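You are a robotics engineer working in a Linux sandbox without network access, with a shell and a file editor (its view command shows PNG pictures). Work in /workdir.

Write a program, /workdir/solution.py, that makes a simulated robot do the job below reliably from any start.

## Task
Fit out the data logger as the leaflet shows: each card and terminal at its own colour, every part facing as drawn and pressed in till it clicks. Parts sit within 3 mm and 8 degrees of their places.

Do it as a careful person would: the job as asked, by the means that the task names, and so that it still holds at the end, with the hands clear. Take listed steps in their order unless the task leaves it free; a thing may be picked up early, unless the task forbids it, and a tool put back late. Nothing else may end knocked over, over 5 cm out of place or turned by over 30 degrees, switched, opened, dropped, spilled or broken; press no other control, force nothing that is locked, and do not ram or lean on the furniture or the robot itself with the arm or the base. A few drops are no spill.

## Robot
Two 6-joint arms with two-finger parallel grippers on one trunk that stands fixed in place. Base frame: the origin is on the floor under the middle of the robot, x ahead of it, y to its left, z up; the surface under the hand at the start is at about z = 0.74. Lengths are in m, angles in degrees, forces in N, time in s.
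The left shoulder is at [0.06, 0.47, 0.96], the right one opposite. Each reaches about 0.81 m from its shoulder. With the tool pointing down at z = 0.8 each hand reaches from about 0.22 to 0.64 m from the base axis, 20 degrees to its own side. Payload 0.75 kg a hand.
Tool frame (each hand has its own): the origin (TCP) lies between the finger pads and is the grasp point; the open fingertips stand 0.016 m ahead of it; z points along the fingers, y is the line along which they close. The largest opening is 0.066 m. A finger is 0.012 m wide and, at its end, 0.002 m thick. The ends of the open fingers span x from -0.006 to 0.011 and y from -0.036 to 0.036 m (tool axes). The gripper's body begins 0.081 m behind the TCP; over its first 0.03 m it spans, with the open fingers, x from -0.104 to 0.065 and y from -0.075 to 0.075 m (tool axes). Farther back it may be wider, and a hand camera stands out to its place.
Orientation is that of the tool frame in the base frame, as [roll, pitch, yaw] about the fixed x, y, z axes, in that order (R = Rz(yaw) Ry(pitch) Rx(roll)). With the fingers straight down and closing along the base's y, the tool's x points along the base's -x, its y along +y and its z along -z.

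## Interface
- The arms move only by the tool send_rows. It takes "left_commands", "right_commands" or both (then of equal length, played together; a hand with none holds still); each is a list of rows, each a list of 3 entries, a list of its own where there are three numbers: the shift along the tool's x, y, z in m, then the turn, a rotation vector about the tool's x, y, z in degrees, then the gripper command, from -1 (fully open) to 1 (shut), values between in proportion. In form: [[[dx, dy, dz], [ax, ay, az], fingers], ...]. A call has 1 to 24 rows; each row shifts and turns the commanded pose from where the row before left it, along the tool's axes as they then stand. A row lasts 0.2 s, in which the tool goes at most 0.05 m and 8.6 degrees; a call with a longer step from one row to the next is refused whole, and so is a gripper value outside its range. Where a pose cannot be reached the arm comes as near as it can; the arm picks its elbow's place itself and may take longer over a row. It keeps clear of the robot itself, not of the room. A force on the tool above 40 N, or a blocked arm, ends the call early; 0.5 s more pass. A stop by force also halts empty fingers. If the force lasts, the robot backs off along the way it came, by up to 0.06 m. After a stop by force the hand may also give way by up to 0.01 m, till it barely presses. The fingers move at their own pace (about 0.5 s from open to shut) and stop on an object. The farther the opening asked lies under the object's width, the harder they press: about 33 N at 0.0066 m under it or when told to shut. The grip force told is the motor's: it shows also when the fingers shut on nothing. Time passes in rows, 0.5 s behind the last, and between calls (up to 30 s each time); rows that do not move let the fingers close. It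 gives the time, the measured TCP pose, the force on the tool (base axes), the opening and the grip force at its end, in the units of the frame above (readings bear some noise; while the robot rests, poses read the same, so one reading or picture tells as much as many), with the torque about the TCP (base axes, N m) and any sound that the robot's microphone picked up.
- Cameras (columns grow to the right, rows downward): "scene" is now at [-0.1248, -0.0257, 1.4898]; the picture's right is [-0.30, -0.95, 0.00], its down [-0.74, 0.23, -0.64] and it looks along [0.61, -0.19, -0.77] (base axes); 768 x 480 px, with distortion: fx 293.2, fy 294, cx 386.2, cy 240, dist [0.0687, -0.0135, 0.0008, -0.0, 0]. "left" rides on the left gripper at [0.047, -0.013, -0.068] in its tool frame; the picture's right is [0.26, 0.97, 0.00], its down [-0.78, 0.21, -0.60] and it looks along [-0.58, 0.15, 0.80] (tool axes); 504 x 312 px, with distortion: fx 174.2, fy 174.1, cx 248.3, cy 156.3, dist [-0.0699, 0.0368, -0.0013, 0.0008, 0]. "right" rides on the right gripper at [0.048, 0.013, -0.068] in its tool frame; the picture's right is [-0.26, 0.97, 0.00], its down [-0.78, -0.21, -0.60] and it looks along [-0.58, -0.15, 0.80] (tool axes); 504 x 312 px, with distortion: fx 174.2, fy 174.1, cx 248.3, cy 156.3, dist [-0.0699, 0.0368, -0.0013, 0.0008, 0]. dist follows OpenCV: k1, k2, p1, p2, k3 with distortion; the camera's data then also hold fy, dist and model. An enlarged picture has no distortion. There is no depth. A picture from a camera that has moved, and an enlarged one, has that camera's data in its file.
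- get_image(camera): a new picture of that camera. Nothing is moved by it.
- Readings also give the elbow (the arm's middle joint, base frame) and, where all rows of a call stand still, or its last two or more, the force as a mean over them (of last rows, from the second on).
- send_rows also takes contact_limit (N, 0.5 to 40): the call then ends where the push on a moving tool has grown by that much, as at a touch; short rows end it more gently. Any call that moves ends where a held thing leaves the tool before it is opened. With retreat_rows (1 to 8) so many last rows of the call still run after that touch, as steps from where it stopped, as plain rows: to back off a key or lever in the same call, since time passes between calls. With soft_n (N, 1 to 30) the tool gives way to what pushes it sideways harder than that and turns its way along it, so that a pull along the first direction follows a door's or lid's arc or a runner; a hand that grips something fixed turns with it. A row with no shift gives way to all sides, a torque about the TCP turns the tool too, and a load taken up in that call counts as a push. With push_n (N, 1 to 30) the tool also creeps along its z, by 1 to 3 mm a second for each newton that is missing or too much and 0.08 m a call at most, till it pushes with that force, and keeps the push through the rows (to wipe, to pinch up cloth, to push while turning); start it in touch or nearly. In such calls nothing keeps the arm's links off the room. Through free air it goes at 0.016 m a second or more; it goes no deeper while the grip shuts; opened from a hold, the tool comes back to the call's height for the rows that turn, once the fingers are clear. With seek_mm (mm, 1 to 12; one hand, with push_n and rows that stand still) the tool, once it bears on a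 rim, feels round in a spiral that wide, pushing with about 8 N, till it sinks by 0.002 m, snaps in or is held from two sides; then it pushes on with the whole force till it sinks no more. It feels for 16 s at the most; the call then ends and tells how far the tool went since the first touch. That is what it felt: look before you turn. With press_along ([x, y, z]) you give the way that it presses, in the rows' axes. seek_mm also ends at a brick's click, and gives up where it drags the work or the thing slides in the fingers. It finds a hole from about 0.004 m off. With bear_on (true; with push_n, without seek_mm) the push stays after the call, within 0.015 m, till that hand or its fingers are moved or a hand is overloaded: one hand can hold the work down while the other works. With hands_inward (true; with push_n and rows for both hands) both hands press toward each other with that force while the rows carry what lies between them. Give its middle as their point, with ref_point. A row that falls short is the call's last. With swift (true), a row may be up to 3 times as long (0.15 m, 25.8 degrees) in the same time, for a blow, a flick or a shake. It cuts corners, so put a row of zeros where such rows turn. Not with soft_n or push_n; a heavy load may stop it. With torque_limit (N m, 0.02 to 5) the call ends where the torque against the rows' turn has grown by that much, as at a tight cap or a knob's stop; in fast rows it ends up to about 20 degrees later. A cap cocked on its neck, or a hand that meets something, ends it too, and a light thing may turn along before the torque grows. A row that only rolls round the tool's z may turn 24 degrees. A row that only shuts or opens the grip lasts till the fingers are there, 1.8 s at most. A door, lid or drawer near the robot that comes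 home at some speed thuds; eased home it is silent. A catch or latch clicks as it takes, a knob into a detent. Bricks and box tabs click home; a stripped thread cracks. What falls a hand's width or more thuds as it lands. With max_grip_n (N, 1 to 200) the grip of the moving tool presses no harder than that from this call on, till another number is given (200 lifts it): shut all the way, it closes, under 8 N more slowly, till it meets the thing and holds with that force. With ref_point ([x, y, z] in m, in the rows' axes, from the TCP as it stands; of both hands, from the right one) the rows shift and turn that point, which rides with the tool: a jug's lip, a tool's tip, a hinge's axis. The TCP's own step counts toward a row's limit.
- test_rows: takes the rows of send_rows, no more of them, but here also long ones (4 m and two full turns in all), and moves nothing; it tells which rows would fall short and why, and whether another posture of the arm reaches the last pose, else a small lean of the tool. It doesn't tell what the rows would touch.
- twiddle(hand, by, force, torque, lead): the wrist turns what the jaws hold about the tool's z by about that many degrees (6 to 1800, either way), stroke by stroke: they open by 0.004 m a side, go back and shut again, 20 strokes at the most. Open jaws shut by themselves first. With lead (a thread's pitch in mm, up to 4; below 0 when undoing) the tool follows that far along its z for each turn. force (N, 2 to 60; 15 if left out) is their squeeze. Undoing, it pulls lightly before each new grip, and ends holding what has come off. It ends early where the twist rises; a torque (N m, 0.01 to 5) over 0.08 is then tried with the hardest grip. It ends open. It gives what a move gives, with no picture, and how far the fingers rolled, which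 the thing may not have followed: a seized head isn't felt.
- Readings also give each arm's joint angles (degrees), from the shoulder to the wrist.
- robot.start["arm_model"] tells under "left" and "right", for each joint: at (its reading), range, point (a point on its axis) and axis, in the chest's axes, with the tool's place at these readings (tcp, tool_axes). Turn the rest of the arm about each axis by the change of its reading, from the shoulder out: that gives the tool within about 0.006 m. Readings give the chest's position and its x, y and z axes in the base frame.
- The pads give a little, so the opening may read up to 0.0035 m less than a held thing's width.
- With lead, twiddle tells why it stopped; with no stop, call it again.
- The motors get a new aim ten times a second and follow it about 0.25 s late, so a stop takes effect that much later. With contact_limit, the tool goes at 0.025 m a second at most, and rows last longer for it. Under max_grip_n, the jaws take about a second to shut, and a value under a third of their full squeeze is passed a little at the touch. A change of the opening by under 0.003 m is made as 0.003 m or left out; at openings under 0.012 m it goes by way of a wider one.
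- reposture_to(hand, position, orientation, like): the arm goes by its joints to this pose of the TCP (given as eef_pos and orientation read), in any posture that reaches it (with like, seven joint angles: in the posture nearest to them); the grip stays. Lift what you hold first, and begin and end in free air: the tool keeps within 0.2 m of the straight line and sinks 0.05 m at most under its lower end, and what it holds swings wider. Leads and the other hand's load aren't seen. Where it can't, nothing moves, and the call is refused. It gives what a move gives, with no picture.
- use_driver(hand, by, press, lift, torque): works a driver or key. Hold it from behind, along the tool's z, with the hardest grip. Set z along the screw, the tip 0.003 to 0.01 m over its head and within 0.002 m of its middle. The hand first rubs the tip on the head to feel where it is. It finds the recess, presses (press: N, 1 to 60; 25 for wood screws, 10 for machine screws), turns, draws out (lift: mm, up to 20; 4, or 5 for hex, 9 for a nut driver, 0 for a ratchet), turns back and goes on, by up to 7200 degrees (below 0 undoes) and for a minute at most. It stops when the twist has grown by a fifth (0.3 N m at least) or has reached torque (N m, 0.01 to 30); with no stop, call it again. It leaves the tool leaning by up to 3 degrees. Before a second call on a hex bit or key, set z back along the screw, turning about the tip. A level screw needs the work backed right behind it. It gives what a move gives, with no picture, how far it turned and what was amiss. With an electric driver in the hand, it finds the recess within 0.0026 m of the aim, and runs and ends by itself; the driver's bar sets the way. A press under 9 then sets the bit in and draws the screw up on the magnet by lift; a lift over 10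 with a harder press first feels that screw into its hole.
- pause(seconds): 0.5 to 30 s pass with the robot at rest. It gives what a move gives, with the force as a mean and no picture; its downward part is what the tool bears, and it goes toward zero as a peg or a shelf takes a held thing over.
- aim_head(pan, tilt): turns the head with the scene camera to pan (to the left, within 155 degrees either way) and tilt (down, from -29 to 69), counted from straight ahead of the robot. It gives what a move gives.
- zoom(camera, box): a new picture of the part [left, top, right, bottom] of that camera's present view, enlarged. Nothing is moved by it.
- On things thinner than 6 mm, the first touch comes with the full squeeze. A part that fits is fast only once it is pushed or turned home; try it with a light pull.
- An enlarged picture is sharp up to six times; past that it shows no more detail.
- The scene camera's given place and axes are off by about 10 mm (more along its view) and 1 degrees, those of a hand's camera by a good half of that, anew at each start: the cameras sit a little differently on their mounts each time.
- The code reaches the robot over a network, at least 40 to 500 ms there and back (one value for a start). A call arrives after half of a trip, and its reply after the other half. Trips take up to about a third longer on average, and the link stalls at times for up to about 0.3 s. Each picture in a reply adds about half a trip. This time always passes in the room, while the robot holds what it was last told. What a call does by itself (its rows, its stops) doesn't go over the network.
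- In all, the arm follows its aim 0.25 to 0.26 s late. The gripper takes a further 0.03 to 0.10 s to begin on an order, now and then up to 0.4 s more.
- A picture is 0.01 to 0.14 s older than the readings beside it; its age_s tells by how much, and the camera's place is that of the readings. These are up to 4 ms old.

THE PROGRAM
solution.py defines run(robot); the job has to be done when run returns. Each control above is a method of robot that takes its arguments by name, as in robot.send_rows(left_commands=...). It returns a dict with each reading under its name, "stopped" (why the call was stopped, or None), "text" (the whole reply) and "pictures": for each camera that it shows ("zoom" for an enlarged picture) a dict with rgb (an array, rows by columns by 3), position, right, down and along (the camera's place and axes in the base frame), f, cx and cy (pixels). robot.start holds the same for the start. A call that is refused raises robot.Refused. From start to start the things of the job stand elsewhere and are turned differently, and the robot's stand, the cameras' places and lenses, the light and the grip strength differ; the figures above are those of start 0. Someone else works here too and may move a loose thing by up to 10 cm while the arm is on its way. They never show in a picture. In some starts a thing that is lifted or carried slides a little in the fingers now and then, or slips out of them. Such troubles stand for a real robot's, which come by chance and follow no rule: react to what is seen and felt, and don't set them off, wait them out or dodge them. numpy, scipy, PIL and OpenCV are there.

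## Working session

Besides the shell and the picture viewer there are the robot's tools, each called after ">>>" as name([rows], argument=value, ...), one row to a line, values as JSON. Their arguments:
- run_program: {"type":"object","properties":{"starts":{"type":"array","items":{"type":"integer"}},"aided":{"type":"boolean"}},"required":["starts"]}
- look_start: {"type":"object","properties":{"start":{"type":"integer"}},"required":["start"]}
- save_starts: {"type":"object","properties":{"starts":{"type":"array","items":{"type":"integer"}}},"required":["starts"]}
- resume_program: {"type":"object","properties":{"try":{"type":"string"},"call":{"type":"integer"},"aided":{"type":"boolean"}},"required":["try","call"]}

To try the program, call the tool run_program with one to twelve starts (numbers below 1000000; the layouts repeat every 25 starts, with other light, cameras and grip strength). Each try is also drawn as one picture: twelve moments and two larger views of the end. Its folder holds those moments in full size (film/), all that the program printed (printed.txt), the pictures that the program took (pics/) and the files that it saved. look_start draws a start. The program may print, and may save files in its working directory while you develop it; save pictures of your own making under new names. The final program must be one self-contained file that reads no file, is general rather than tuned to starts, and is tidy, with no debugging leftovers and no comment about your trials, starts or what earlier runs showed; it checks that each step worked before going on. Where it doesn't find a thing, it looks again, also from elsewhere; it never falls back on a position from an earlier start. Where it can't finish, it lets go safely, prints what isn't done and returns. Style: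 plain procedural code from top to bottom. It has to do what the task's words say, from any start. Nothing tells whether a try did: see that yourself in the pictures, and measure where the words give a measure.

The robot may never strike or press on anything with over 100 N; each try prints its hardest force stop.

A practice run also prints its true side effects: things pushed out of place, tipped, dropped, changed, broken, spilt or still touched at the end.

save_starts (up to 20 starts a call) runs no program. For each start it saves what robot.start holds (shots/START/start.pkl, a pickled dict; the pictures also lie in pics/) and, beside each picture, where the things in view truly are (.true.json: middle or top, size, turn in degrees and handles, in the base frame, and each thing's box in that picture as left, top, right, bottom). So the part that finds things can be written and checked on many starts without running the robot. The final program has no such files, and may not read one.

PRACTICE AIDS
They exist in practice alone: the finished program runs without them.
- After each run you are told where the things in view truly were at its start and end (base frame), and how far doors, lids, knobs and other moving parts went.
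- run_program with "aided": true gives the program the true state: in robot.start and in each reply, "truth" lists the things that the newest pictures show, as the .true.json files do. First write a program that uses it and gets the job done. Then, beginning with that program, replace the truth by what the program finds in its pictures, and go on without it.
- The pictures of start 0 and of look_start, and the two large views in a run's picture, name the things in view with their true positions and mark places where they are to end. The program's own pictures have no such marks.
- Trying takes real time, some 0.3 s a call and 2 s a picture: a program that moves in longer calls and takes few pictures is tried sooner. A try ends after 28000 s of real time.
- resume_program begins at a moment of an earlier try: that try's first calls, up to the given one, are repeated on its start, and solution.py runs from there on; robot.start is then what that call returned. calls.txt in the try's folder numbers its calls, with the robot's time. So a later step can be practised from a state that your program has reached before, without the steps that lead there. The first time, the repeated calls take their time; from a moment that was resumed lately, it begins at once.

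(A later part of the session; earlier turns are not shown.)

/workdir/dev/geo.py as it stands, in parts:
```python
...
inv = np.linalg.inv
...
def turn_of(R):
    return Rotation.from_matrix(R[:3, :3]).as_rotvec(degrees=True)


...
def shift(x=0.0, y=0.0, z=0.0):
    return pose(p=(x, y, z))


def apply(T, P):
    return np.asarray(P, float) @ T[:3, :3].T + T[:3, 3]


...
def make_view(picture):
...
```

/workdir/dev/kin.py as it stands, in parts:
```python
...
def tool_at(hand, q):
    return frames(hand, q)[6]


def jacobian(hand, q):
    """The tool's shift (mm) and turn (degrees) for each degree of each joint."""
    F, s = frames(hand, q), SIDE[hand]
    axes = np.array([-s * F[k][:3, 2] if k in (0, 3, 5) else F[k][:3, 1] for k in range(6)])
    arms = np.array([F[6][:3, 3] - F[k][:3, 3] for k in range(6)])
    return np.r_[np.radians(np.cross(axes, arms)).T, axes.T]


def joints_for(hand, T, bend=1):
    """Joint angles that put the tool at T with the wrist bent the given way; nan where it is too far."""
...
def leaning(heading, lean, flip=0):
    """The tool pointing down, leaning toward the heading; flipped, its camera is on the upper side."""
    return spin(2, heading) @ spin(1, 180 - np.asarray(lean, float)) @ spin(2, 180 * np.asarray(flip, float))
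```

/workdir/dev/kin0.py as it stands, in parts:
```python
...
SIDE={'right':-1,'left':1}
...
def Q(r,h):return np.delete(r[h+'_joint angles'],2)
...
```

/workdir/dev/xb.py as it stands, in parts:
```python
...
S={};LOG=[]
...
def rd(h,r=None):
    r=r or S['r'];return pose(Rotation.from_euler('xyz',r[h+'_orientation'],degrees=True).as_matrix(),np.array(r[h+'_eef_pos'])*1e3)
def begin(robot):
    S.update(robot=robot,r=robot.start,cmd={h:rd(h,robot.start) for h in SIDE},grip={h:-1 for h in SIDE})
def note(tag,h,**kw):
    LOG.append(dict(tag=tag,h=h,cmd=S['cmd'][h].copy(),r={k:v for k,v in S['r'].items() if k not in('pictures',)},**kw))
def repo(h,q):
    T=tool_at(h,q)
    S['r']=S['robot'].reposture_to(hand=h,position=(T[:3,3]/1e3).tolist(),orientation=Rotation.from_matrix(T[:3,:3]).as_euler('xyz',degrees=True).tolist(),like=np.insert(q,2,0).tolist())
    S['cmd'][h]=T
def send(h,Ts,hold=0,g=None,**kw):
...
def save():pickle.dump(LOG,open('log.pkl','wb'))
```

>>> run_program(starts=[0])

```text
start 0: the program ran to its end; ended at 109 s after 76 calls; force stops 0; side effects: none; picture: runs/008_start0/film.png
truly, at the start (base frame, m): power card middle [0.543, 0.137, 0.785], turned -90.0 degrees; processor card middle [0.543, 0.217, 0.785], turned -90.0 degrees; input card middle [0.543, 0.097, 0.785], turned -90.0 degrees; memory card middle [0.543, 0.177, 0.785], turned -90.0 degrees; card retainer middle [0.563, -0.31, 0.753], turned -121.0 degrees; radio module middle [0.524, -0.189, 0.76], turned 52.0 degrees; two way terminal middle [0.266, -0.13, 0.746], turned -87.0 degrees; three way terminal middle [0.428, -0.148, 0.754], turned 142.0 degrees; four way terminal middle [0.443, -0.279, 0.754], turned 50.0 degrees; red work t-shirt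 middle [0.527, -0.512, 0.784], its own corners (two of the hem, then the upper outer ends) [[0.433, -0.52, 0.743], [0.537, -0.494, 0.742], [0.446, -0.637, 0.752], [0.459, -0.453, 0.741]], the middle of its top edge [0.636, -0.544, 0.744], 12% lying open; logger chassis middle [0.543, -0.045, 0.793], turned -90.0 degrees; logger assembly jig middle [0.535, -0.045, 0.755], turned -90.0 degrees; yellow bench cloth middle [0.738, 0.645, 0.764], its own corners [[0.802, 0.673, 0.742], [0.807, 0.585, 0.761], [0.679, 0.571, 0.754], [0.803, 0.756, 0.741]], 17% lying open
truly, at the end (base frame, m): power card middle [0.543, 0.137, 0.785], turned -90.0 degrees; processor card middle [0.543, 0.217, 0.785], turned -90.0 degrees; input card middle [0.543, 0.097, 0.785], turned -90.0 degrees; memory card middle [0.543, 0.177, 0.785], turned -90.0 degrees; card retainer middle [0.563, -0.31, 0.753], turned -121.0 degrees; radio module middle [0.524, -0.189, 0.76], turned 52.0 degrees; two way terminal middle [0.266, -0.13, 0.746], turned -87.0 degrees; three way terminal middle [0.428, -0.148, 0.754], turned 142.0 degrees; four way terminal middle [0.443, -0.279, 0.754], turned 50.0 degrees; logger chassis middle [0.543, -0.045, 0.793], turned -90.0 degrees; logger assembly jig middle [0.535, -0.045, 0.755], turned -90.0 degrees; data logger leaflet middle [0.784, 0.025, 0.873], turned -94.0 degrees
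0.49  0.26 -0.1   0.24  0.09]
0.25 [-0.16  0.44  0.51 -0.15  0.09 -0.06] [-0.4  0.2  0.4] [-4.8, 2.7, -0.3]
0.5 [-0.21  0.49  0.36 -0.1   0.14 -0.31] [-0.3  0.2  0. ] [-3.8, 2.2, -0.2]
0.75 [ 0.04  0.24  0.51 -0.35 -0.11 -0.06] [-0.7  0.3 -0.5] [-1.0, 1.3, 0.7]
1.0 [ 0.09  0.19  0.66 -0.2  -0.06  0.19] [0.2 0.6 0.3] [-4.7, 2.7, -0.6]
1.25 [ 0.04  0.04  0.71 -0.25 -0.11  0.04] [-0.3  0.3 -0.3] [-2.2, 2.1, 0.3]
1.5 [-0.11  0.09  0.86 -0.3  -0.26 -0.11] [-0.1 -0.1 -0.1] [-3.7, 3.3, -0.4]
1.75 [-0.06  0.14  0.71 -0.25 -0.11 -0.16] [-0.4  0.3 -0.2] [-3.8, 3.9, -0.2]
2.0 [-0.11  0.19  0.86 -0.3  -0.36 -0.31] [-0.5 -0.1  0.1] [-3.5, 3.9, 0.3]
1.75 [ 0.04  0.54  0.51 -0.05 -0.01 -0.06] [-0.6 -0.2  0.2] [-2.4, 2.1, 0.9]
1.5 [-0.01  0.79  0.26  0.    0.34 -0.11] [-0.4 -0.2  0.2] [-3.4, 1.2, -0.9]
1.25 [ 0.04  1.04  0.11  0.15  0.19 -0.16] [-0.5 -0.4  0.4] [2.2, -1.5, -0.6]
1.0 [ 0.29  1.29 -0.14  0.1   0.44  0.09] [-0.1  0.2  0.4] [2.7, -1.6, 0.5]
0.75 [ 0.14  1.44 -0.39  0.25  0.69  0.14] [-0.4  0.2 -0.2] [2.3, -2.4, -0.3]
0.5 [ 0.19  1.69 -0.14  0.    0.24  0.39] [-0.5 -0.3 -0.1] [4.3, -3.0, -1.3]
0.25 [ 0.14  1.54  0.21  0.25 -0.01 -0.06] [-0.4  0.4 -0.1] [4.9, -3.1, -1.2]
0.0 [0.29 1.69 0.06 0.1  0.24 0.09] [-0.   0.5  0.4] [4.5, -3.4, -1.2]
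-0.25 [0.14 1.54 0.01 0.25 0.39 0.04] [-0.1  0.3 -0.1] [5.1, -3.5, -1.6]
-0.5 [ 0.19  1.69 -0.14  0.1   0.34  0.19] [-0.5  0.1  0.2] [5.1, -3.2, 0.1]
-0.75 [ 0.14  1.84 -0.29  0.35  0.49  0.14] [-0.1  0.3  0.1] [5.0, -2.7, -1.1]
-1.0 [ 0.19  1.99 -0.54  0.1   0.74 -0.11] [-0.3  0.6 -0.4] [5.8, -3.3, -1.5]
-1.25 [ 0.04  1.84 -0.39 -0.05  0.69  0.04] [-0.1  0.3  0.4] [5.1, -1.5, -1.2]
-1.5 [-0.01  1.69 -0.14  0.2   0.34  0.09] [-0.4 -0.2  0.3] [4.4, -2.4, -0.6]
-1.75 [ 0.14  1.64 -0.19  0.05  0.39  0.04] [-0.4  0.1 -0. ] [5.3, -3.1, -2.1]
-2.0 [ 0.09  1.49 -0.04 -0.1   0.44  0.19] [-0.2 -0.1 -0.1] [4.5, -3.4, -1.4]
-1.75 [-0.06  1.24  0.21 -0.35  0.19  0.04] [-0.3 -0.1 -0.1] [1.9, -1.5, -1.7]
-1.5 [-0.11  0.99  0.46  0.1   0.14 -0.41] [-0.1  0.3 -0.1] [-0.6, 0.8, -1.7]
-1.25 [-0.16  0.74  0.61 -0.15 -0.11 -0.46] [-0.4  0.2 -0.2] [0.3, 0.1, -1.2]
-1.0 [-0.11  0.49  0.46 -0.3  -0.06 -0.11] [0.1 0.2 0.2] [-3.2, 2.4, -0.1]
-0.75 [-0.16  0.44  0.41 -0.25 -0.11 -0.36] [-0.4  0.1  0.2] [-3.1, 1.8, -1.1]
-0.5 [-0.11  0.49  0.36 -0.1  -0.06 -0.01] [-0.3  0.8 -0.4] [-3.3, 3.4, -0.5]
-0.25 [-0.16  0.44  0.51 -0.15 -0.01 -0.26] [ 0.1 -0.1  0.2] [-4.6, 3.6, -1.4]
0.0 [-0.21  0.29  0.66 -0.2  -0.06 -0.21] [-0.3 -0.   0. ] [-3.2, 2.6, -0.4]
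```

```bash
cd /workdir; head -75 runs/008_start0/printed.txt
```

```text
right [ 55.01  37.76  78.37 -58.56  47.35  90.49] [-0.01  0.54  0.53  1.06  0.45 -0.99] 2.0
t: 2.0
left_eef_pos: [0.3633, 0.6642, 0.9566]
left_orientation: [-179.1, -1.6, -179.9]
left_force: [-2.5, -1.2, -0.7]
left_torque: [0.06, -0.03, 0.01]
left_gripper_width: 0.0659
left_grasp_force: 0.1
left_joint angles: [-32.6, 4.5, 0.0, 104.6, -0.1, 72.7, -32.5]
left_elbow: [0.1299, 0.5151, 1.2538]
right_eef_pos: [0.4964, -0.0644, 0.8894]
right_orientation: [-178.0, 48.6, -178.7]
right_force: [-2.9, -5.8, 1.5]
right_torque: [-0.05, 0.07, -0.15]
right_gripper_width: 0.0659
right_grasp_force: 0.1
right_joint angles: [55.0, 38.3, 0.0, 78.9, -57.5, 47.8, 89.5]
right_elbow: [0.194, -0.2792, 1.159]
chest position: [-0.0002, -0.0001, 0.9599]
chest axes: [[1.0, 0.0, 0.0], [0.0, 1.0, 0.0], [0.0, 0.0, 1.0]]
head pan, tilt: [-17.4, 50.5]
 hold [-0.01  0.54  0.43  1.06  0.45 -0.99] 3.0
 hold [-0.01  0.64  0.43  0.96  0.35 -0.99] 3.9
 hold [-0.01  0.64  0.33  0.96  0.35 -0.99] 4.9
 hold [-0.01  0.64  0.33  0.96  0.35 -0.99] 5.8
 pause [-0.01  0.74  0.13  0.96  0.35 -0.89]
0.25 [-0.26  0.49  0.38  0.61  0.1  -0.54] [-0.3 -0.3  0. ] [-2.2, -2.9, 1.1]
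0.5 [-0.11  0.64  0.63  0.26  0.05 -0.39] [ 0.3 -0.4  0.8] [-3.8, -5.3, 0.5]
0.75 [-0.06  0.49  0.78 -0.09 -0.1  -0.14] [-0.1 -0.6  0.2] [-2.8, -5.6, 1.4]
1.0 [-0.21  0.34  1.03  0.16 -0.35 -0.29] [ 0.4 -0.7  1. ] [-3.2, -5.7, 1.6]
1.25 [-0.06  0.39  0.98 -0.09 -0.    0.16] [-0.3  0.   0.3] [-2.8, -6.6, 1.2]
1.5 [-0.11  0.34  0.93  0.06 -0.05 -0.09] [-0.1 -0.4  0.4] [-3.9, -4.5, 0.8]
1.75 [-0.16  0.49  0.88 -0.09 -0.2   0.16] [-0.6 -0.1  0.6] [-3.5, -6.7, 1.4]
2.0 [-0.21  0.54  0.63  0.46 -0.05 -0.49] [ 0.  -0.1  0.7] [-3.8, -6.6, 0.8]
1.75 [ 0.04  0.79  0.28  0.71  0.2  -0.34] [-0.2 -0.4  0.1] [0.0, -0.9, 0.1]
1.5 [ 0.29  1.04  0.23  0.46  0.35 -0.09] [ 0.2 -0.1  0.6] [1.9, 2.0, 0.0]
1.25 [ 0.24  1.29 -0.02  0.71  0.5  -0.24] [ 0.3 -0.5  0.5] [0.4, 1.6, 0.1]
1.0 [ 0.29  1.54 -0.07  0.46  0.35  0.01] [-0.1  0.1  0.8] [3.0, 5.5, -1.6]
0.75 [ 0.14  1.79  0.18  0.21 -0.    0.16] [-0.3  0.3  0.8] [4.5, 6.6, -1.7]
0.5 [ 0.09  1.94  0.03  0.36 -0.05  0.01] [ 0.2 -0.6 -0.3] [4.8, 6.3, -2.9]
0.25 [ 0.04  2.09 -0.02  0.61  0.1   0.06] [-0.4  0.3  0. ] [4.5, 7.6, -2.0]
0.0 [ 0.29  2.34 -0.17  0.26  0.25  0.21] [-0.1 -0.7  0.6] [4.5, 7.2, -2.5]
-0.25 [ 0.14  2.19 -0.02  0.41 -0.    0.16] [-0.3 -0.5 -0.2] [3.6, 6.8, -3.2]
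-0.5 [ 0.09  2.24 -0.17  0.66  0.15 -0.09] [ 0.3 -0.3  0.4] [4.2, 6.7, -2.3]
-0.75 [-0.06  2.19  0.08  0.61 -0.3   0.16] [ 0.  -0.4  0.1] [4.8, 7.2, -2.8]
-1.0 [ 0.19  2.24 -0.07  0.36 -0.05 -0.09] [-0.1 -0.4  0.1] [4.8, 6.1, -3.5]
-1.25 [ 0.04  2.09 -0.02  0.61  0.2  -0.04] [-0.2 -0.1  0.5] [5.4, 7.8, -2.7]
-1.5 [-0.01  2.04 -0.07  0.86  0.05 -0.09] [-0.5  0.1 -0.1] [3.8, 7.8, -2.8]
-1.75 [ 0.24  2.29 -0.22  0.61  0.3  -0.04] [ 0.2 -0.4  0.6] [5.3, 6.8, -2.4]
-2.0 [ 0.09  2.14  0.03  0.66 -0.05 -0.09] [ 0.2 -0.5  0.6] [4.6, 7.3, -2.7]
-1.75 [-0.26  1.79  0.28  0.31 -0.3  -0.14] [-0.7  0.  -0.3] [4.0, 3.8, -1.6]
-1.5 [-0.01  1.54  0.53  0.06 -0.35 -0.09] [ 0.1 -0.7 -0.1] [0.2, 0.6, -0.6]
-1.25 [-0.16  1.29  0.78  0.01 -0.2  -0.04] [ 0.1 -0.3  0.2] [-1.8, -2.1, -1.1]
-1.0 [-0.11  1.04  0.93 -0.24 -0.35 -0.19] [ 0.2 -0.3  0.5] [-2.4, -4.7, -0.1]
-0.75 [-0.06  0.79  0.78 -0.39 -0.1   0.26] [-0.2  0.3  0.5] [-3.0, -5.3, -0.1]
-0.5 [-0.21  0.74  0.43  0.06 -0.15  0.01] [-0.4 -0.1  0.4] [-4.2, -6.2, 0.7]
-0.25 [-0.16  0.59  0.58  0.51 -0.2  -0.34] [-0.  -0.5  0.1] [-4.1, -6.0, 1.3]
0.0 [-0.11  0.84  0.33  0.36 -0.25 -0.69] [ 0.1 -0.6  0.2] [-4.5, -6.0, 0.6]
left [ 32.91  15.21 101.34  -0.    63.46  32.91] [0.09 0.39 0.56 0.   0.34 0.09] 2.299999999999997
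 hold [ 0.09  0.39  0.56 -0.1   0.34  0.09] 3.1999999999999957
 hold [ 0.09  0.39  0.56 -0.1   0.34  0.09] 4.199999999999996
 hold [ 0.09  0.39  0.46 -0.1   0.34  0.09] 5.199999999999996
 hold [ 0.09  0.39  0.46 -0.1   0.34  0.09] 6.199999999999996
 pause [ 0.09  0.49  0.26 -0.1   0.24  0.09]
0.25 [-0.16  0.44  0.51 -0.15  0.09 -0.06] [-0.4  0.2  0.4] [-4.8, 2.7, -0.3]
0.5 [-0.21  0.49  0.36 -0.1   0.14 -0.31] [-0.3  0.2  0. ] [-3.8, 2.2, -0.2]
0.75 [ 0.04  0.24  0.51 -0.35 -0.11 -0.06] [-0.7  0.3 -0.5] [-1.0, 1.3, 0.7]
1.0 [ 0.09  0.19  0.66 -0.2  -0.06  0.19] [0.2 0.6 0.3] [-4.7, 2.7, -0.6]
1.25 [ 0.04  0.04  0.71 -0.25 -0.11  0.04] [-0.3  0.3 -0.3] [-2.2, 2.1, 0.3]
1.5 [-0.11  0.09  0.86 -0.3  -0.26 -0.11] [-0.1 -0.1 -0.1] [-3.7, 3.3, -0.4]
1.75 [-0.06  0.14  0.71 -0.25 -0.11 -0.16] [-0.4  0.3 -0.2] [-3.8, 3.9, -0.2]
2.0 [-0.11  0.19  0.86 -0.3  -0.36 -0.31] [-0.5 -0.1  0.1] [-3.5, 3.9, 0.3]
1.75 [ 0.04  0.54  0.51 -0.05 -0.01 -0.06] [-0.6 -0.2  0.2] [-2.4, 2.1, 0.9]
1.5 [-0.01  0.79  0.26  0.    0.34 -0.11] [-0.4 -0.2  0.2] [-3.4, 1.2, -0.9]
1.25 [ 0.04  1.04  0.11  0.15  0.19 -0.16] [-0.5 -0.4  0.4] [2.2, -1.5, -0.6]
```

```bash
cd /workdir/dev; cat > x2.py <<'EOF'
def run(robot):
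    begin(robot)
    h='right'
    q0=joints_for(h,shift(500,-60,900)@leaning(0,50));repo(h,q0)
    def pr(tag,q):
        T=rd(h);print(tag,joints_for(h,T)-q,(T[:3,3]-tool_at(h,q)[:3,3]).round(1),round(S['r']['t'],1));note(tag,h,q=q)
    u=np.array([1,1,-1,1,1,1.])
    for n in (1,4,12):
        for k in range(5):
            send(h,[tool_at(h,q0-u*d) for d in [1.5,3,3]+list(np.linspace(3,0,n+2)[1:])],1);pr('n%d'%n,q0)
    for k in range(8):
        q=q0+0.01*u*(k+1);send(h,[tool_at(h,q)],1);pr('tiny',q)
    for k in range(12):
        q=q0+0.08*u*(k+2);send(h,[tool_at(h,q)],1);pr('small',q)
    for k in range(12):
        q=q+[0.08,0,0,0,0,0];send(h,[tool_at(h,q)],0);pr('waist',q)
    for k in range(6):
        q=q+[0.5,0,0,0,0,0];send(h,[tool_at(h,q)],0);pr('waist5',q)
    save()
EOF
cat geo.py kin.py xb.py x2.py > ../solution.py
```

```text
(no output)
```

>>> run_program(starts=[0])

```text
start 0: the program ran to its end; ended at 86 s after 54 calls; force stops 0; side effects: none; picture: runs/009_start0/film.png
truly, at the start (base frame, m): power card middle [0.543, 0.137, 0.785], turned -90.0 degrees; processor card middle [0.543, 0.217, 0.785], turned -90.0 degrees; input card middle [0.543, 0.097, 0.785], turned -90.0 degrees; memory card middle [0.543, 0.177, 0.785], turned -90.0 degrees; card retainer middle [0.563, -0.31, 0.753], turned -121.0 degrees; radio module middle [0.524, -0.189, 0.76], turned 52.0 degrees; two way terminal middle [0.266, -0.13, 0.746], turned -87.0 degrees; three way terminal middle [0.428, -0.148, 0.754], turned 142.0 degrees; four way terminal middle [0.443, -0.279, 0.754], turned 50.0 degrees; red work t-shirt middle [0.527, -0.512, 0.784], its own corners (two of the hem, then the upper outer ends) [[0.433,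 -0.52, 0.743], [0.537, -0.494, 0.742], [0.446, -0.637, 0.752], [0.459, -0.453, 0.741]], the middle of its top edge [0.636, -0.544, 0.744], 12% lying open; logger chassis middle [0.543, -0.045, 0.793], turned -90.0 degrees; logger assembly jig middle [0.535, -0.045, 0.755], turned -90.0 degrees; yellow bench cloth middle [0.738, 0.645, 0.764], its own corners [[0.802, 0.673, 0.742], [0.807, 0.585, 0.761], [0.679, 0.571, 0.754], [0.803, 0.756, 0.741]], 17% lying open
truly, at the end (base frame, m): power card middle [0.543, 0.137, 0.785], turned -90.0 degrees; processor card middle [0.543, 0.217, 0.785], turned -90.0 degrees; input card middle [0.543, 0.097, 0.785], turned -90.0 degrees; memory card middle [0.543, 0.177, 0.785], turned -90.0 degrees; card retainer middle [0.563, -0.31, 0.753], turned -121.0 degrees; radio module middle [0.524, -0.189, 0.76], turned 52.0 degrees; two way terminal middle [0.266, -0.13, 0.746], turned -87.0 degrees; three way terminal middle [0.428, -0.148, 0.754], turned 142.0 degrees; four way terminal middle [0.443, -0.279, 0.754], turned 50.0 degrees; logger chassis middle [0.543, -0.045, 0.793], turned -90.0 degrees; logger assembly jig middle [0.535, -0.045, 0.755], turned -90.0 degrees; data logger leaflet middle [0.784, 0.025, 0.873], turned -94.0 degrees; yellow bench cloth middle [0.738, 0.645, 0.764], its own corners [[0.802, 0.673, 0.742], [0.807, 0.585, 0.761], [0.679, 0.571, 0.754], [0.803, 0.756, 0.741]], 17% lying open
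 0.13  0.24  0.88 -0.08  0.06 -0.15] [-3.2 -2.8 -7.7] 46.9
tiny [ 0.13  0.26  0.83 -0.07  0.08 -0.18] [-3.2 -2.6 -7.7] 48.0
tiny [ 0.11  0.29  0.81  0.59  0.03 -0.6 ] [-4.1 -2.6 -9.1] 49.2
tiny [ 0.12  0.35  0.67  0.65  0.15 -0.63] [-3.9 -2.5 -9. ] 50.4
tiny [ 0.08  0.3   0.72  0.63  0.02 -0.64] [-3.8 -2.5 -8.8] 51.5
tiny [ 0.07  0.31  0.68  0.65  0.03 -0.69] [-3.6 -2.4 -8.6] 52.7
tiny [ 0.06  0.33  0.64  0.66  0.03 -0.73] [-3.4 -2.4 -8.6] 53.8
tiny [ 0.07  0.31  0.71  0.48  0.01 -0.58] [-3.4 -2.5 -8.4] 55.0
small [-0.02  0.24  0.76  0.41 -0.09 -0.62] [-2.7 -2.9 -7.9] 56.1
small [-0.09  0.17  0.81  0.34 -0.16 -0.71] [-2.2 -3.4 -7.5] 57.3
small [ 0.07  0.28  0.84  0.32  0.15 -0.01] [-3.4 -3.4 -8.6] 58.5
small [ 0.01  0.3   0.8   0.24  0.06 -0.28] [-2.8 -3.5 -8.5] 59.6
small [-0.07  0.28  0.75  0.22  0.02 -0.44] [-2.  -3.8 -7.9] 60.8
small [-0.11  0.45  0.76  0.15 -0.07 -0.26] [-1.8 -3.9 -9.5] 62.0
small [ 0.03  0.56  0.5   0.19  0.12 -0.17] [-2.2 -2.7 -9.2] 63.1
small [-0.02  0.56  0.51  0.1   0.08 -0.28] [-1.7 -2.9 -9.1] 64.3
small [ 0.09  0.61  0.38  0.09  0.11 -0.4 ] [-2.2 -1.8 -8.7] 65.5
small [ 0.01  0.49  0.32  0.81  0.02 -0.86] [-2.6 -1.7 -8.6] 66.6
small [-0.05  0.57  0.23  0.74  0.06 -0.95] [-1.9 -2.1 -8.7] 67.8
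small [-0.08  0.57  0.27  0.63 -0.01 -0.95] [-1.6 -2.2 -8.8] 68.9
waist [-0.13  0.58  0.2   0.68  0.08 -1.07] [-1.1 -2.6 -8.5] 69.9
waist [-0.16  0.6   0.14  0.71  0.14 -1.08] [-0.8 -2.8 -8.4] 70.8
waist [-0.05  0.58  0.17  0.7   0.2  -1.01] [-1.7 -2.4 -8.4] 71.8
waist [-0.12  0.6   0.11  0.73  0.23 -1.05] [-1.1 -2.8 -8.3] 72.8
waist [-0.    0.6   0.15  0.71  0.38 -0.94] [-2.  -2.6 -8.5] 73.8
waist [-0.    0.66  0.04  0.75  0.56 -0.95] [-1.8 -2.9 -8.5] 74.7
waist [-0.07  0.68  0.01  0.62  0.1  -0.66] [-1.  -1.7 -8.3] 75.7
waist [-0.03  0.65  0.13  0.55  0.05 -0.47] [-1.5 -1.6 -8.6] 76.6
waist [-0.06  0.67  0.11  0.55  0.18 -0.44] [-1.2 -2.2 -8.7] 77.6
waist [-0.11  0.7   0.02  0.73  0.16 -0.64] [-0.9 -2.2 -8.8] 78.5
waist [-0.04  0.64  0.14  0.69  0.16 -0.55] [-1.6 -2.1 -8.8] 79.5
waist [-0.06  0.64  0.16  0.67  0.05 -0.61] [-1.6 -1.9 -8.9] 80.5
waist5 [-0.03  0.65  0.13  0.68  0.08 -0.61] [-1.7 -1.7 -8.9] 81.4
waist5 [ 0.05  0.69  0.07  0.7   0.25 -0.59] [-2.2 -1.6 -8.9] 82.4
waist5 [ 0.06  0.7   0.06  0.71  0.27 -0.59] [-2.2 -1.5 -8.9] 83.3
waist5 [ 0.03  0.74 -0.01  0.73  0.36 -0.63] [-1.9 -1.8 -9. ] 84.3
waist5 [-0.14  0.72  0.06  0.69  0.36 -0.57] [-0.6 -3.3 -9.1] 85.4
waist5 [-0.04  0.69  0.12  0.66  0.23 -0.52] [-1.5 -2.4 -9.2] 86.4
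```

```bash
cd /workdir; cat runs/009_start0/printed.txt
```

```text
n1 [-0.03 -0.09  1.58 -0.1  -0.52  0.2 ] [-3.8 -4.3 -8.7] 4.0
n1 [ 0.06  0.26  1.2  -0.35 -0.26  0.21] [-3.2 -3.4 -9.4] 5.9
n1 [-0.    0.43  0.67  0.21 -0.07 -0.3 ] [-2.4 -2.7 -9. ] 7.9
n1 [ 0.11  0.74  0.15  0.37  0.35 -0.79] [-2.3 -1.6 -9.2] 9.8
n1 [-0.01  0.41  0.65  0.37 -0.39 -0.65] [-2.5 -1.6 -9. ] 11.8
n4 [-0.09  0.25  1.16  0.1  -0.22 -0.29] [-2.8 -4.5 -9.9] 14.4
n4 [-0.02  0.42  0.62  0.24  0.27 -0.7 ] [-2.2 -3.8 -8.6] 17.0
n4 [ 0.09  0.33  0.98 -0.22 -0.08  0.12] [-3.1 -3.  -9. ] 19.7
n4 [-0.08  0.42  0.91  0.03 -0.15 -0.09] [ -2.2  -3.9 -10. ] 22.2
n4 [ 0.04  0.54  0.67  0.12  0.25 -0.28] [-2.6 -3.6 -9.9] 24.8
n12 [-0.09  0.35  0.89  0.1  -0.14 -0.14] [-2.1 -3.9 -9.3] 28.9
n12 [-0.09  0.17  1.15  0.05 -0.22  0.07] [-2.6 -4.4 -8.9] 33.1
n12 [-0.04  0.25  1.06 -0.09 -0.16 -0.13] [-2.5 -4.  -8.9] 37.3
n12 [-0.01  0.23  0.81  0.12 -0.1  -0.42] [-2.4 -3.  -7.6] 41.5
n12 [ 0.05  0.13  1.14 -0.2  -0.05 -0.08] [-3.1 -3.9 -8. ] 45.7
tiny [ 0.13  0.24  0.88 -0.08  0.06 -0.15] [-3.2 -2.8 -7.7] 46.9
tiny [ 0.13  0.26  0.83 -0.07  0.08 -0.18] [-3.2 -2.6 -7.7] 48.0
tiny [ 0.11  0.29  0.81  0.59  0.03 -0.6 ] [-4.1 -2.6 -9.1] 49.2
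tiny [ 0.12  0.35  0.67  0.65  0.15 -0.63] [-3.9 -2.5 -9. ] 50.4
tiny [ 0.08  0.3   0.72  0.63  0.02 -0.64] [-3.8 -2.5 -8.8] 51.5
tiny [ 0.07  0.31  0.68  0.65  0.03 -0.69] [-3.6 -2.4 -8.6] 52.7
tiny [ 0.06  0.33  0.64  0.66  0.03 -0.73] [-3.4 -2.4 -8.6] 53.8
tiny [ 0.07  0.31  0.71  0.48  0.01 -0.58] [-3.4 -2.5 -8.4] 55.0
small [-0.02  0.24  0.76  0.41 -0.09 -0.62] [-2.7 -2.9 -7.9] 56.1
small [-0.09  0.17  0.81  0.34 -0.16 -0.71] [-2.2 -3.4 -7.5] 57.3
small [ 0.07  0.28  0.84  0.32  0.15 -0.01] [-3.4 -3.4 -8.6] 58.5
small [ 0.01  0.3   0.8   0.24  0.06 -0.28] [-2.8 -3.5 -8.5] 59.6
small [-0.07  0.28  0.75  0.22  0.02 -0.44] [-2.  -3.8 -7.9] 60.8
small [-0.11  0.45  0.76  0.15 -0.07 -0.26] [-1.8 -3.9 -9.5] 62.0
small [ 0.03  0.56  0.5   0.19  0.12 -0.17] [-2.2 -2.7 -9.2] 63.1
small [-0.02  0.56  0.51  0.1   0.08 -0.28] [-1.7 -2.9 -9.1] 64.3
small [ 0.09  0.61  0.38  0.09  0.11 -0.4 ] [-2.2 -1.8 -8.7] 65.5
small [ 0.01  0.49  0.32  0.81  0.02 -0.86] [-2.6 -1.7 -8.6] 66.6
small [-0.05  0.57  0.23  0.74  0.06 -0.95] [-1.9 -2.1 -8.7] 67.8
small [-0.08  0.57  0.27  0.63 -0.01 -0.95] [-1.6 -2.2 -8.8] 68.9
waist [-0.13  0.58  0.2   0.68  0.08 -1.07] [-1.1 -2.6 -8.5] 69.9
waist [-0.16  0.6   0.14  0.71  0.14 -1.08] [-0.8 -2.8 -8.4] 70.8
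waist [-0.05  0.58  0.17  0.7   0.2  -1.01] [-1.7 -2.4 -8.4] 71.8
waist [-0.12  0.6   0.11  0.73  0.23 -1.05] [-1.1 -2.8 -8.3] 72.8
waist [-0.    0.6   0.15  0.71  0.38 -0.94] [-2.  -2.6 -8.5] 73.8
waist [-0.    0.66  0.04  0.75  0.56 -0.95] [-1.8 -2.9 -8.5] 74.7
waist [-0.07  0.68  0.01  0.62  0.1  -0.66] [-1.  -1.7 -8.3] 75.7
waist [-0.03  0.65  0.13  0.55  0.05 -0.47] [-1.5 -1.6 -8.6] 76.6
waist [-0.06  0.67  0.11  0.55  0.18 -0.44] [-1.2 -2.2 -8.7] 77.6
waist [-0.11  0.7   0.02  0.73  0.16 -0.64] [-0.9 -2.2 -8.8] 78.5
waist [-0.04  0.64  0.14  0.69  0.16 -0.55] [-1.6 -2.1 -8.8] 79.5
waist [-0.06  0.64  0.16  0.67  0.05 -0.61] [-1.6 -1.9 -8.9] 80.5
waist5 [-0.03  0.65  0.13  0.68  0.08 -0.61] [-1.7 -1.7 -8.9] 81.4
waist5 [ 0.05  0.69  0.07  0.7   0.25 -0.59] [-2.2 -1.6 -8.9] 82.4
waist5 [ 0.06  0.7   0.06  0.71  0.27 -0.59] [-2.2 -1.5 -8.9] 83.3
waist5 [ 0.03  0.74 -0.01  0.73  0.36 -0.63] [-1.9 -1.8 -9. ] 84.3
waist5 [-0.14  0.72  0.06  0.69  0.36 -0.57] [-0.6 -3.3 -9.1] 85.4
waist5 [-0.04  0.69  0.12  0.66  0.23 -0.52] [-1.5 -2.4 -9.2] 86.4
```

```bash
cd /workdir/dev; cat geo.py kin.py > lib0.py; cat > m6.py <<'EOF'
from lib0 import *
import pickle,m4
from kin0 import rd,Q
from scipy.optimize import least_squares
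np.set_printoptions(precision=2,suppress=True,linewidth=200)
par,G=pickle.load(open('m4.pkl','rb'))
D=[]
for g in G[:9]:
    l=[l for l in m4.L if l['tag']==g['tag']][1];h=l['cam']
    cam=make_view(l['pic'])['T'];true=inv(m4.W)@inv(g['T'])@g['views'][0]['T']
    tool=true@inv(cam)@rd(l['r'],h)@m4.MOUNT[h];q=joints_for(h,rd(l['r'],h),np.sign(Q(l['r'],h)[4]))
    print(g['tag'],h,q.round(0),(tool[:3,3]-rd(l['r'],h)[:3,3]).round(1),turn_of(tool[:3,:3]@rd(l['r'],h)[:3,:3].T).round(1),'dq',joints_for(h,tool,np.sign(q[4]))-q)
EOF
python3 m6.py
```

```text
top right [  48.   36.   78.  -46.   39. -112.] [-4.  -0.2 -1.5] [ 2.9  1.3 -1. ] dq [-0.28 -0.9   1.55  1.57 -1.77  1.67]
top2 right [ 52.  37.  87. -59.  34. -93.] [-5.3 -1.3 -3.1] [ 2.7  1.9 -1.3] dq [-0.25 -0.76  1.42  1.76 -1.68  1.68]
side right [ 24.  41.  74.  32.  57. -82.] [ 3.5 -1.2  4.3] [ 2.  -0.1 -3.1] dq [-0.63 -1.02  1.76  2.47 -2.18  0.37]
front right [ 57.  43.  80. -50.  45.  90.] [-4.7 -1.7 -2.4] [ 2.8  2.  -1.2] dq [-0.49 -1.08  1.72  2.36 -2.12  0.95]
radio right [  38.   29.   99.  -29.   29. -130.] [-3.5  0.6  0.1] [ 3.   0.2 -2.1] dq [-0.24 -0.79  1.56  1.14 -2.15  2.25]
cardside left [ 12.  37.  83.  34.  58. -96.] [3.2 3.8 5. ] [-2.5  2.4  0.6] dq [-1.5   1.15 -2.28  2.15  3.71 -0.17]
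cardfront left [ 48.  30. 104. -72.  34. 106.] [ 7.6 17.2 -1.9] [0.2 1.1 3.2] dq [-1.89  0.02 -0.24  2.72  0.84 -1.59]
c3 left [ 46.  33.  87. -16.  33.  27.] [ 4.2 11.7 -3.4] [-0.2  2.9  1.8] dq [-1.81  0.19 -0.5   4.27  1.93 -2.89]
c4 left [ 53.  45.  66. -30.  55.  67.] [ 3.9 12.4 -3.8] [0.  2.8 1.8] dq [-1.68  0.01 -0.19  3.1   1.36 -1.79]
```

```bash
cd /workdir/dev; cat > c2.py <<'EOF'
from lib0 import *
import pickle
from kin0 import rd
np.set_printoptions(precision=2,suppress=True,linewidth=200)
L=pickle.load(open('../runs/008_start0/log.pkl','rb'))
for h in SIDE:
    X=[];Y=[]
    for l in L:
        if l['h']==h and l['tag']=='step':
            r=l['r'];q=joints_for(h,rd(r,h));J=jacobian(h,q)
            tau=np.degrees(J[:3].T@r.get(h+'_mean force',r[h+'_force']))/1e3+J[3:].T@r[h+'_torque'];X.append(l['q']-q);Y.append(tau)
    X=np.array(X);Y=np.array(Y)
    for j in range(6):print(h,j,np.polyfit(X[:,j],Y[:,j],1),np.corrcoef(X[:,j],Y[:,j])[0,1].round(2),Y[:,j].min().round(2),Y[:,j].max().round(2))
    if h=='right':print(np.c_[X,Y][:24])
L=pickle.load(open('../runs/005_start0/log.pkl','rb'))
for l in L[:3]:print({k:v for k,v in l['pic'].items() if k!='rgb'})
EOF
python3 c2.py; python3 kin0.py | tail -12
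```

```text
left 0 [-0.28 -0.07] -0.2 -0.56 0.35
left 1 [0.06 0.29] 0.14 -0.36 0.75
left 2 [-3.   -1.01] -0.83 -1.98 2.15
left 3 [-0.35 -0.02] -0.5 -0.3 0.22
left 4 [2.15 0.11] 0.72 -1.23 0.97
left 5 [-0.09 -0.01] -0.56 -0.07 0.06
right 0 [-3.91  0.1 ] -0.64 -1.58 1.79
right 1 [-0.64 -0.42] -0.87 -0.39 1.43
right 2 [-2.85 -1.25] -0.86 -1.66 1.75
right 3 [0.3  0.11] 0.52 -0.24 0.35
right 4 [ 1.69 -0.2 ] 0.34 -1.49 1.25
right 5 [-0.03  0.01] -0.18 -0.05 0.1
[[ 0.25 -0.4  -0.57 -0.49 -0.02  0.41 -0.46 -0.34  0.64  0.14  0.68  0.03]
 [ 0.14 -0.54 -0.71 -0.17 -0.02  0.28 -0.71  0.14  1.54  0.35  0.99  0.02]
 [ 0.08 -0.39 -0.95  0.13  0.14 -0.03 -1.17 -0.39  1.15  0.12  1.01 -0.03]
 [ 0.26 -0.21 -1.15 -0.02  0.35  0.16 -1.15 -0.39  1.26  0.12  1.2  -0.05]
 [ 0.01 -0.35 -1.06  0.24 -0.02 -0.29 -1.58 -0.2   1.45  0.12  1.24 -0.04]
 [ 0.1  -0.27 -1.   -0.02 -0.03 -0.05 -0.34  0.04  1.38  0.24  1.   -0.05]
 [ 0.09 -0.36 -1.04  0.18  0.19 -0.22 -1.29 -0.25  1.53  0.17  1.25 -0.04]
 [ 0.22 -0.43 -0.72 -0.41  0.11  0.45 -1.1   0.11  1.75  0.28  1.21 -0.04]
 [-0.04 -0.71 -0.42 -0.68 -0.19  0.29 -0.38  0.05  0.22 -0.05  0.22 -0.04]
 [-0.29 -0.98 -0.29 -0.3  -0.33 -0.06 -0.05 -0.18 -0.7  -0.15 -0.31  0.04]
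 [-0.19 -1.2  -0.06 -0.68 -0.47  0.15  0.44 -0.15 -0.42 -0.08 -0.21  0.  ]
 [-0.31 -1.42 -0.04 -0.37 -0.25 -0.17  0.96  0.49 -1.08 -0.08 -0.96  0.05]
 [-0.19 -1.69 -0.27 -0.08  0.06 -0.38  0.87  0.37 -1.56 -0.23 -1.22  0.05]
 [-0.05 -1.92 -0.17 -0.2   0.11 -0.15  0.64  1.14 -1.06 -0.12 -1.13  0.01]
 [-0.1  -2.09 -0.01 -0.58 -0.11 -0.11  1.34  0.5  -1.66 -0.18 -1.41  0.04]
 [-0.28 -2.19 -0.03 -0.16 -0.24 -0.34  1.29  0.75 -1.47 -0.11 -1.49  0.05]
 [-0.16 -2.16 -0.1  -0.35 -0.04 -0.27  1.41  1.28 -0.95  0.06 -1.29  0.06]
 [-0.05 -2.18  0.12 -0.59 -0.11  0.02  1.16  0.76 -1.32 -0.19 -1.23  0.01]
 [ 0.06 -2.15 -0.18 -0.46  0.31 -0.29  1.17  1.03 -1.32 -0.12 -1.35  0.02]
 [-0.18 -2.19 -0.01 -0.36  0.02  0.02  0.77  1.43 -0.91 -0.04 -1.27  0.04]
 [-0.05 -1.98 -0.11 -0.55 -0.15 -0.1   1.23  0.89 -1.61 -0.24 -1.47  0.03]
 [-0.05 -2.03  0.02 -0.84 -0.09  0.03  1.79  1.02 -1.32 -0.01 -1.42  0.1 ]
 [-0.2  -2.19  0.12 -0.58 -0.22 -0.04  0.86  0.8  -1.47 -0.17 -1.32  0.07]
 [-0.05 -2.03 -0.15 -0.56  0.09 -0.04  1.37  1.04 -1.31 -0.13 -1.34  0.01]]
{'position': array([ 0.52, -0.09,  0.99]), 'right': array([-0.02, -0.98, -0.18]), 'down': array([-0.99,  0.04, -0.12]), 'along': array([ 0.13,  0.17, -0.98]), 'f': 174.2, 'cx': 248.3, 'cy': 156.3, 'fy': 174.1, 'dist': array([-0.07,  0.04, -0.  ,  0.  ,  0.  ]), 'model': 'radial', 'age_s': 0.116}
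{'position': array([ 0.52, -0.09,  0.99]), 'right': array([-0.02, -0.98, -0.18]), 'down': array([-0.99,  0.04, -0.12]), 'along': array([ 0.13,  0.17, -0.98]), 'f': 282.8, 'cx': 259.6, 'cy': 149.4, 'age_s': 0.13}
{'position': array([ 0.52, -0.09,  0.99]), 'right': array([-0.02, -0.98, -0.18]), 'down': array([-0.99,  0.04, -0.12]), 'along': array([ 0.13,  0.17, -0.98]), 'f': 501.8, 'cx': 262.3, 'cy': 45.1, 'age_s': 0.115}
left [-0.24 -0.18 -0.71] [ 0.08  0.04 -0.06] [ 0.31 -0.05  0.14]
dq [ 0.14  0.34  0.78  0.34 -0.53  0.18] tau [-0.08  0.67  0.75  0.02  0.16  0.03] [0.89, 0.89, 1.58] [-0.08, 0.06, 0.03]
dq [ 0.14  0.65  0.58  0.37 -0.64  0.04] tau [ 0.    0.81  0.7  -0.01  0.08  0.  ] [0.79, 0.62, 2.14] [-0.07, 0.11, 0.0]
dq [ 0.11  0.54  0.54  0.39 -0.48 -0.1 ] tau [0.08 0.73 0.66 0.02 0.1  0.01] [0.94, 0.42, 1.81] [-0.04, 0.1, 0.01]
dq [ 0.12  0.64  0.55  0.46 -0.88 -0.16] tau [-0.03  1.86  0.29  0.03 -0.43  0.05] [-1.12, -0.97, 6.54] [-0.06, 0.13, 0.05]
dq [-0.17  0.36 -1.29  1.62 -0.02 -1.6 ] tau [ 0.38  0.65 -0.42 -0.1  -0.65 -0.03] [-1.31, -2.64, 2.2] [-0.06, 0.0, -0.1]
dq [-0.15  0.41 -1.44  1.55 -0.09 -1.34] tau [ 0.79  0.32 -1.39 -0.35 -1.12 -0.04] [-2.49, -5.52, 2.67] [-0.04, -0.01, -0.1]
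dq [-0.12  0.29 -1.13  1.37 -0.24 -1.15] tau [ 0.79  0.34 -1.32 -0.27 -1.16  0.01] [-2.3, -5.23, 2.8] [-0.12, -0.06, -0.11]
dq [-0.12  0.18 -0.9   1.32 -0.25 -0.97] tau [ 0.57  0.57 -1.11 -0.29 -1.05 -0.03] [-2.52, -4.78, 3.21] [-0.09, -0.01, -0.13]
dq [-0.3   1.01 -1.12  1.56 -0.74 -0.81] tau [ 0.13  5.26 -1.18 -0.2  -2.67  0.1 ] [-8.75, -12.36, 15.76] [-0.13, 0.19, 0.01]
dq [-0.53  2.1  -1.45  1.79 -1.53 -0.48] tau [-0.25  9.83 -1.34 -0.17 -4.53  0.17] [-15.27, -19.96, 28.17] [-0.26, 0.27, -0.03]
dq [ -28.54    0.46    0.35 -107.76   27.23   47.53] tau [-0.07  0.84  0.36 -0.03 -0.15 -0.05] [-0.45, -0.17, 2.09] [-0.03, 0.08, -0.03]
```

```bash
cd /workdir/dev; cat > x3.py <<'EOF'
def run(robot):
    begin(robot)
    h='right'
    def line(A,B,n):return [shift(*((B[:3,3]-A[:3,3])*k/n))@A for k in range(1,n+1)]
    send(h,[],3,g=1)
    K=np.array([6,4.8,4.,1.,2.5,1.])
    for hd,P,flip in((10,(375,-230),0),(10,(375,-230),1)):
      for ln in(25,40,45,50,55,60,66):
        A=shift(*P,830)@leaning(hd,ln,flip);q=joints_for(h,A)
        if (np.abs(q)>172).any() :q=joints_for(h,A,-1)
        repo(h,q);bend=np.sign(q[4])
        send(h,line(A,shift(z=-30)@A,3))
        send(h,line(S['cmd'][h],shift(z=-85)@A,12),contact_limit=9)
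        send(h,[],2)
        T=rd(h);r=S['r'];print(flip,ln,q.round(),'tip z',apply(T,[0,0,16])[2].round(1),'lean',np.degrees(np.arccos(-T[2,2])).round(1),r[h+'_force'],r[h+'_torque'],r[h+'_gripper_width']);note('touch',h)
        if ln in(25,40):
            q=joints_for(h,T,bend);J=jacobian(h,q)
            for F in((0,0,-8),(0,0,-16),(0,0,-24),(0,0,-30),(6,0,-26),(-6,0,-26),(0,6,-26),(0,-6,-26),(0,0,-16),(0,0,-8),(0,0,-2)):
                qc=q+np.degrees(J[:3].T@F)/1e3/K
                A0=joints_for(h,S['cmd'][h],bend);send(h,[tool_at(h,A0+(qc-A0)*k/3) for k in(1,2,3)],2);note('press',h,bend=bend)
                print('   ',F,S['r'][h+'_force'],S['r'][h+'_torque'],(rd(h)[:3,3]-T[:3,3]).round(1),S['r'][h+'_gripper_width'])
                if S['r']['stopped']:break
        send(h,line(S['cmd'][h],shift(z=90)@S['cmd'][h],4))
    save()
EOF
cat geo.py kin.py xb.py x3.py > ../solution.py
```

```text
(no output)
```

>>> run_program(starts=[0])

```text
start 0: the program ran to its end; ended at 196 s after 115 calls; force stops 0; side effects: none; picture: runs/010_start0/film.png
truly, at the start (base frame, m): power card middle [0.543, 0.137, 0.785], turned -90.0 degrees; processor card middle [0.543, 0.217, 0.785], turned -90.0 degrees; input card middle [0.543, 0.097, 0.785], turned -90.0 degrees; memory card middle [0.543, 0.177, 0.785], turned -90.0 degrees; card retainer middle [0.563, -0.31, 0.753], turned -121.0 degrees; radio module middle [0.524, -0.189, 0.76], turned 52.0 degrees; two way terminal middle [0.266, -0.13, 0.746], turned -87.0 degrees; three way terminal middle [0.428, -0.148, 0.754], turned 142.0 degrees; four way terminal middle [0.443, -0.279, 0.754], turned 50.0 degrees; red work t-shirt middle [0.527, -0.512, 0.784], its own corners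 (two of the hem, then the upper outer ends) [[0.433, -0.52, 0.743], [0.537, -0.494, 0.742], [0.446, -0.637, 0.752], [0.459, -0.453, 0.741]], the middle of its top edge [0.636, -0.544, 0.744], 12% lying open; logger chassis middle [0.543, -0.045, 0.793], turned -90.0 degrees; logger assembly jig middle [0.535, -0.045, 0.755], turned -90.0 degrees; yellow bench cloth middle [0.738, 0.645, 0.764], its own corners [[0.802, 0.673, 0.742], [0.807, 0.585, 0.761], [0.679, 0.571, 0.754], [0.803, 0.756, 0.741]], 17% lying open
truly, at the end (base frame, m): power card middle [0.543, 0.137, 0.785], turned -90.0 degrees; processor card middle [0.543, 0.217, 0.785], turned -90.0 degrees; input card middle [0.543, 0.097, 0.785], turned -90.0 degrees; memory card middle [0.543, 0.177, 0.785], turned -90.0 degrees; card retainer middle [0.563, -0.31, 0.753], turned -121.0 degrees; radio module middle [0.524, -0.189, 0.76], turned 52.0 degrees; two way terminal middle [0.266, -0.13, 0.746], turned -87.0 degrees; three way terminal middle [0.428, -0.148, 0.754], turned 142.0 degrees; four way terminal middle [0.443, -0.279, 0.754], turned 50.0 degrees; logger chassis middle [0.543, -0.045, 0.793], turned -90.0 degrees; logger assembly jig middle [0.535, -0.045, 0.755], turned -90.0 degrees; red work t-shirt middle [0.527, -0.512, 0.784], its own corners (two of the hem, then the upper outer ends) [[0.433, -0.52, 0.743], [0.537, -0.494, 0.742], [0.446, -0.637, 0.752], [0.459, -0.453, 0.741]], the middle of its top edge [0.636, -0.544, 0.744], 12% lying open; yellow bench cloth middle [0.738, 0.645, 0.764], its own corners [[0.802, 0.673, 0.742], [0.807, 0.585, 0.761], [0.679, 0.571, 0.754], [0.803, 0.756, 0.741]], 17% lying open
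0.05, -0.05, 0.06] [-1.6 -1.6  0. ] 0.0
STOP stopped in row 11 (right hand): the force on the tool changed by as much as was asked; the commanded pose now lies on the row's line, as far along as the tool got
1 40 [ 49.  14. 134. -92.  24. -55.] tip z 746.5 lean 39.8 [-0.6, -1.1, 2.0] [-0.02, -0.04, 0.0] 0.0
    (0, 0, -8) [-0.4, 0.3, 7.5] [-0.03, -0.03, -0.06] [ 0.5  0.8 -0.1] 0.0
    (0, 0, -16) [2.8, 1.2, 14.7] [0.05, 0.05, 0.03] [ 0.6  0.7 -0.1] 0.0
    (0, 0, -24) [-1.3, -1.6, 25.0] [0.03, -0.02, 0.01] [ 0.8  0.6 -0.1] 0.0
    (0, 0, -30) [4.9, 2.3, 23.7] [0.1, -0.1, 0.15] [0.7 0.5 0. ] 0.0
    (6, 0, -26) [0.2, 0.5, 21.1] [0.03, -0.26, 0.01] [ 0.7  0.6 -0.2] 0.0
    (-6, 0, -26) [3.5, 2.1, 27.8] [0.06, -0.33, -0.08] [ 0.8  0.4 -0.1] 0.0
    (0, 6, -26) [-2.4, -3.8, 26.5] [-0.04, -0.2, -0.02] [ 0.8  0.5 -0.2] 0.0
    (0, -6, -26) [4.5, 4.2, 24.7] [0.11, -0.05, 0.05] [ 0.8  0.4 -0.1] 0.0
    (0, 0, -16) [-1.0, -1.2, 17.2] [0.03, 0.01, 0.12] [ 0.7  0.7 -0.1] 0.0
    (0, 0, -8) [-1.9, -0.1, 11.0] [0.0, -0.01, 0.03] [ 0.6  0.8 -0.2] 0.0
    (0, 0, -2) [-0.3, -0.2, 4.8] [-0.02, -0.15, -0.07] [ 0.7  0.9 -0.2] 0.0
STOP stopped in row 11 (right hand): the force on the tool changed by as much as was asked; the commanded pose now lies on the row's line, as far along as the tool got
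1 45 [  51.   15.  137. -106.   29.  -41.] tip z 746.9 lean 44.3 [-3.3, -4.1, 5.3] [-0.05, -0.15, -0.03] 0.0
STOP stopped in row 11 (right hand): the force on the tool changed by as much as was asked; the commanded pose now lies on the row's line, as far along as the tool got
1 50 [  52.   17.  139. -115.   35.  -30.] tip z 748.2 lean 50.0 [0.3, -1.0, 1.8] [-0.04, 0.11, 0.04] 0.0
STOP stopped in row 9 (right hand): the force on the tool changed by as much as was asked; the commanded pose now lies on the row's line, as far along as the tool got
1 55 [  54.   19.  140. -121.   42.  -22.] tip z 759.0 lean 54.3 [-1.8, -2.0, 6.7] [-0.07, 0.89, 0.24] 0.0
STOP stopped in row 6 (right hand): the force on the tool changed by as much as was asked; the commanded pose now lies on the row's line, as far along as the tool got
1 60 [  55.   22.  141. -125.   49.  -16.] tip z 773.5 lean 59.5 [-2.2, -0.8, 4.9] [-0.11, 0.92, 0.21] 0.0
STOP stopped in row 3 (right hand): the force on the tool changed by as much as was asked; the commanded pose now lies on the row's line, as far along as the tool got
1 66 [  57.   26.  142. -128.   58.  -11.] tip z 789.1 lean 65.5 [-1.6, -3.0, 5.6] [-0.1, 0.9, 0.21] 0.0
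```

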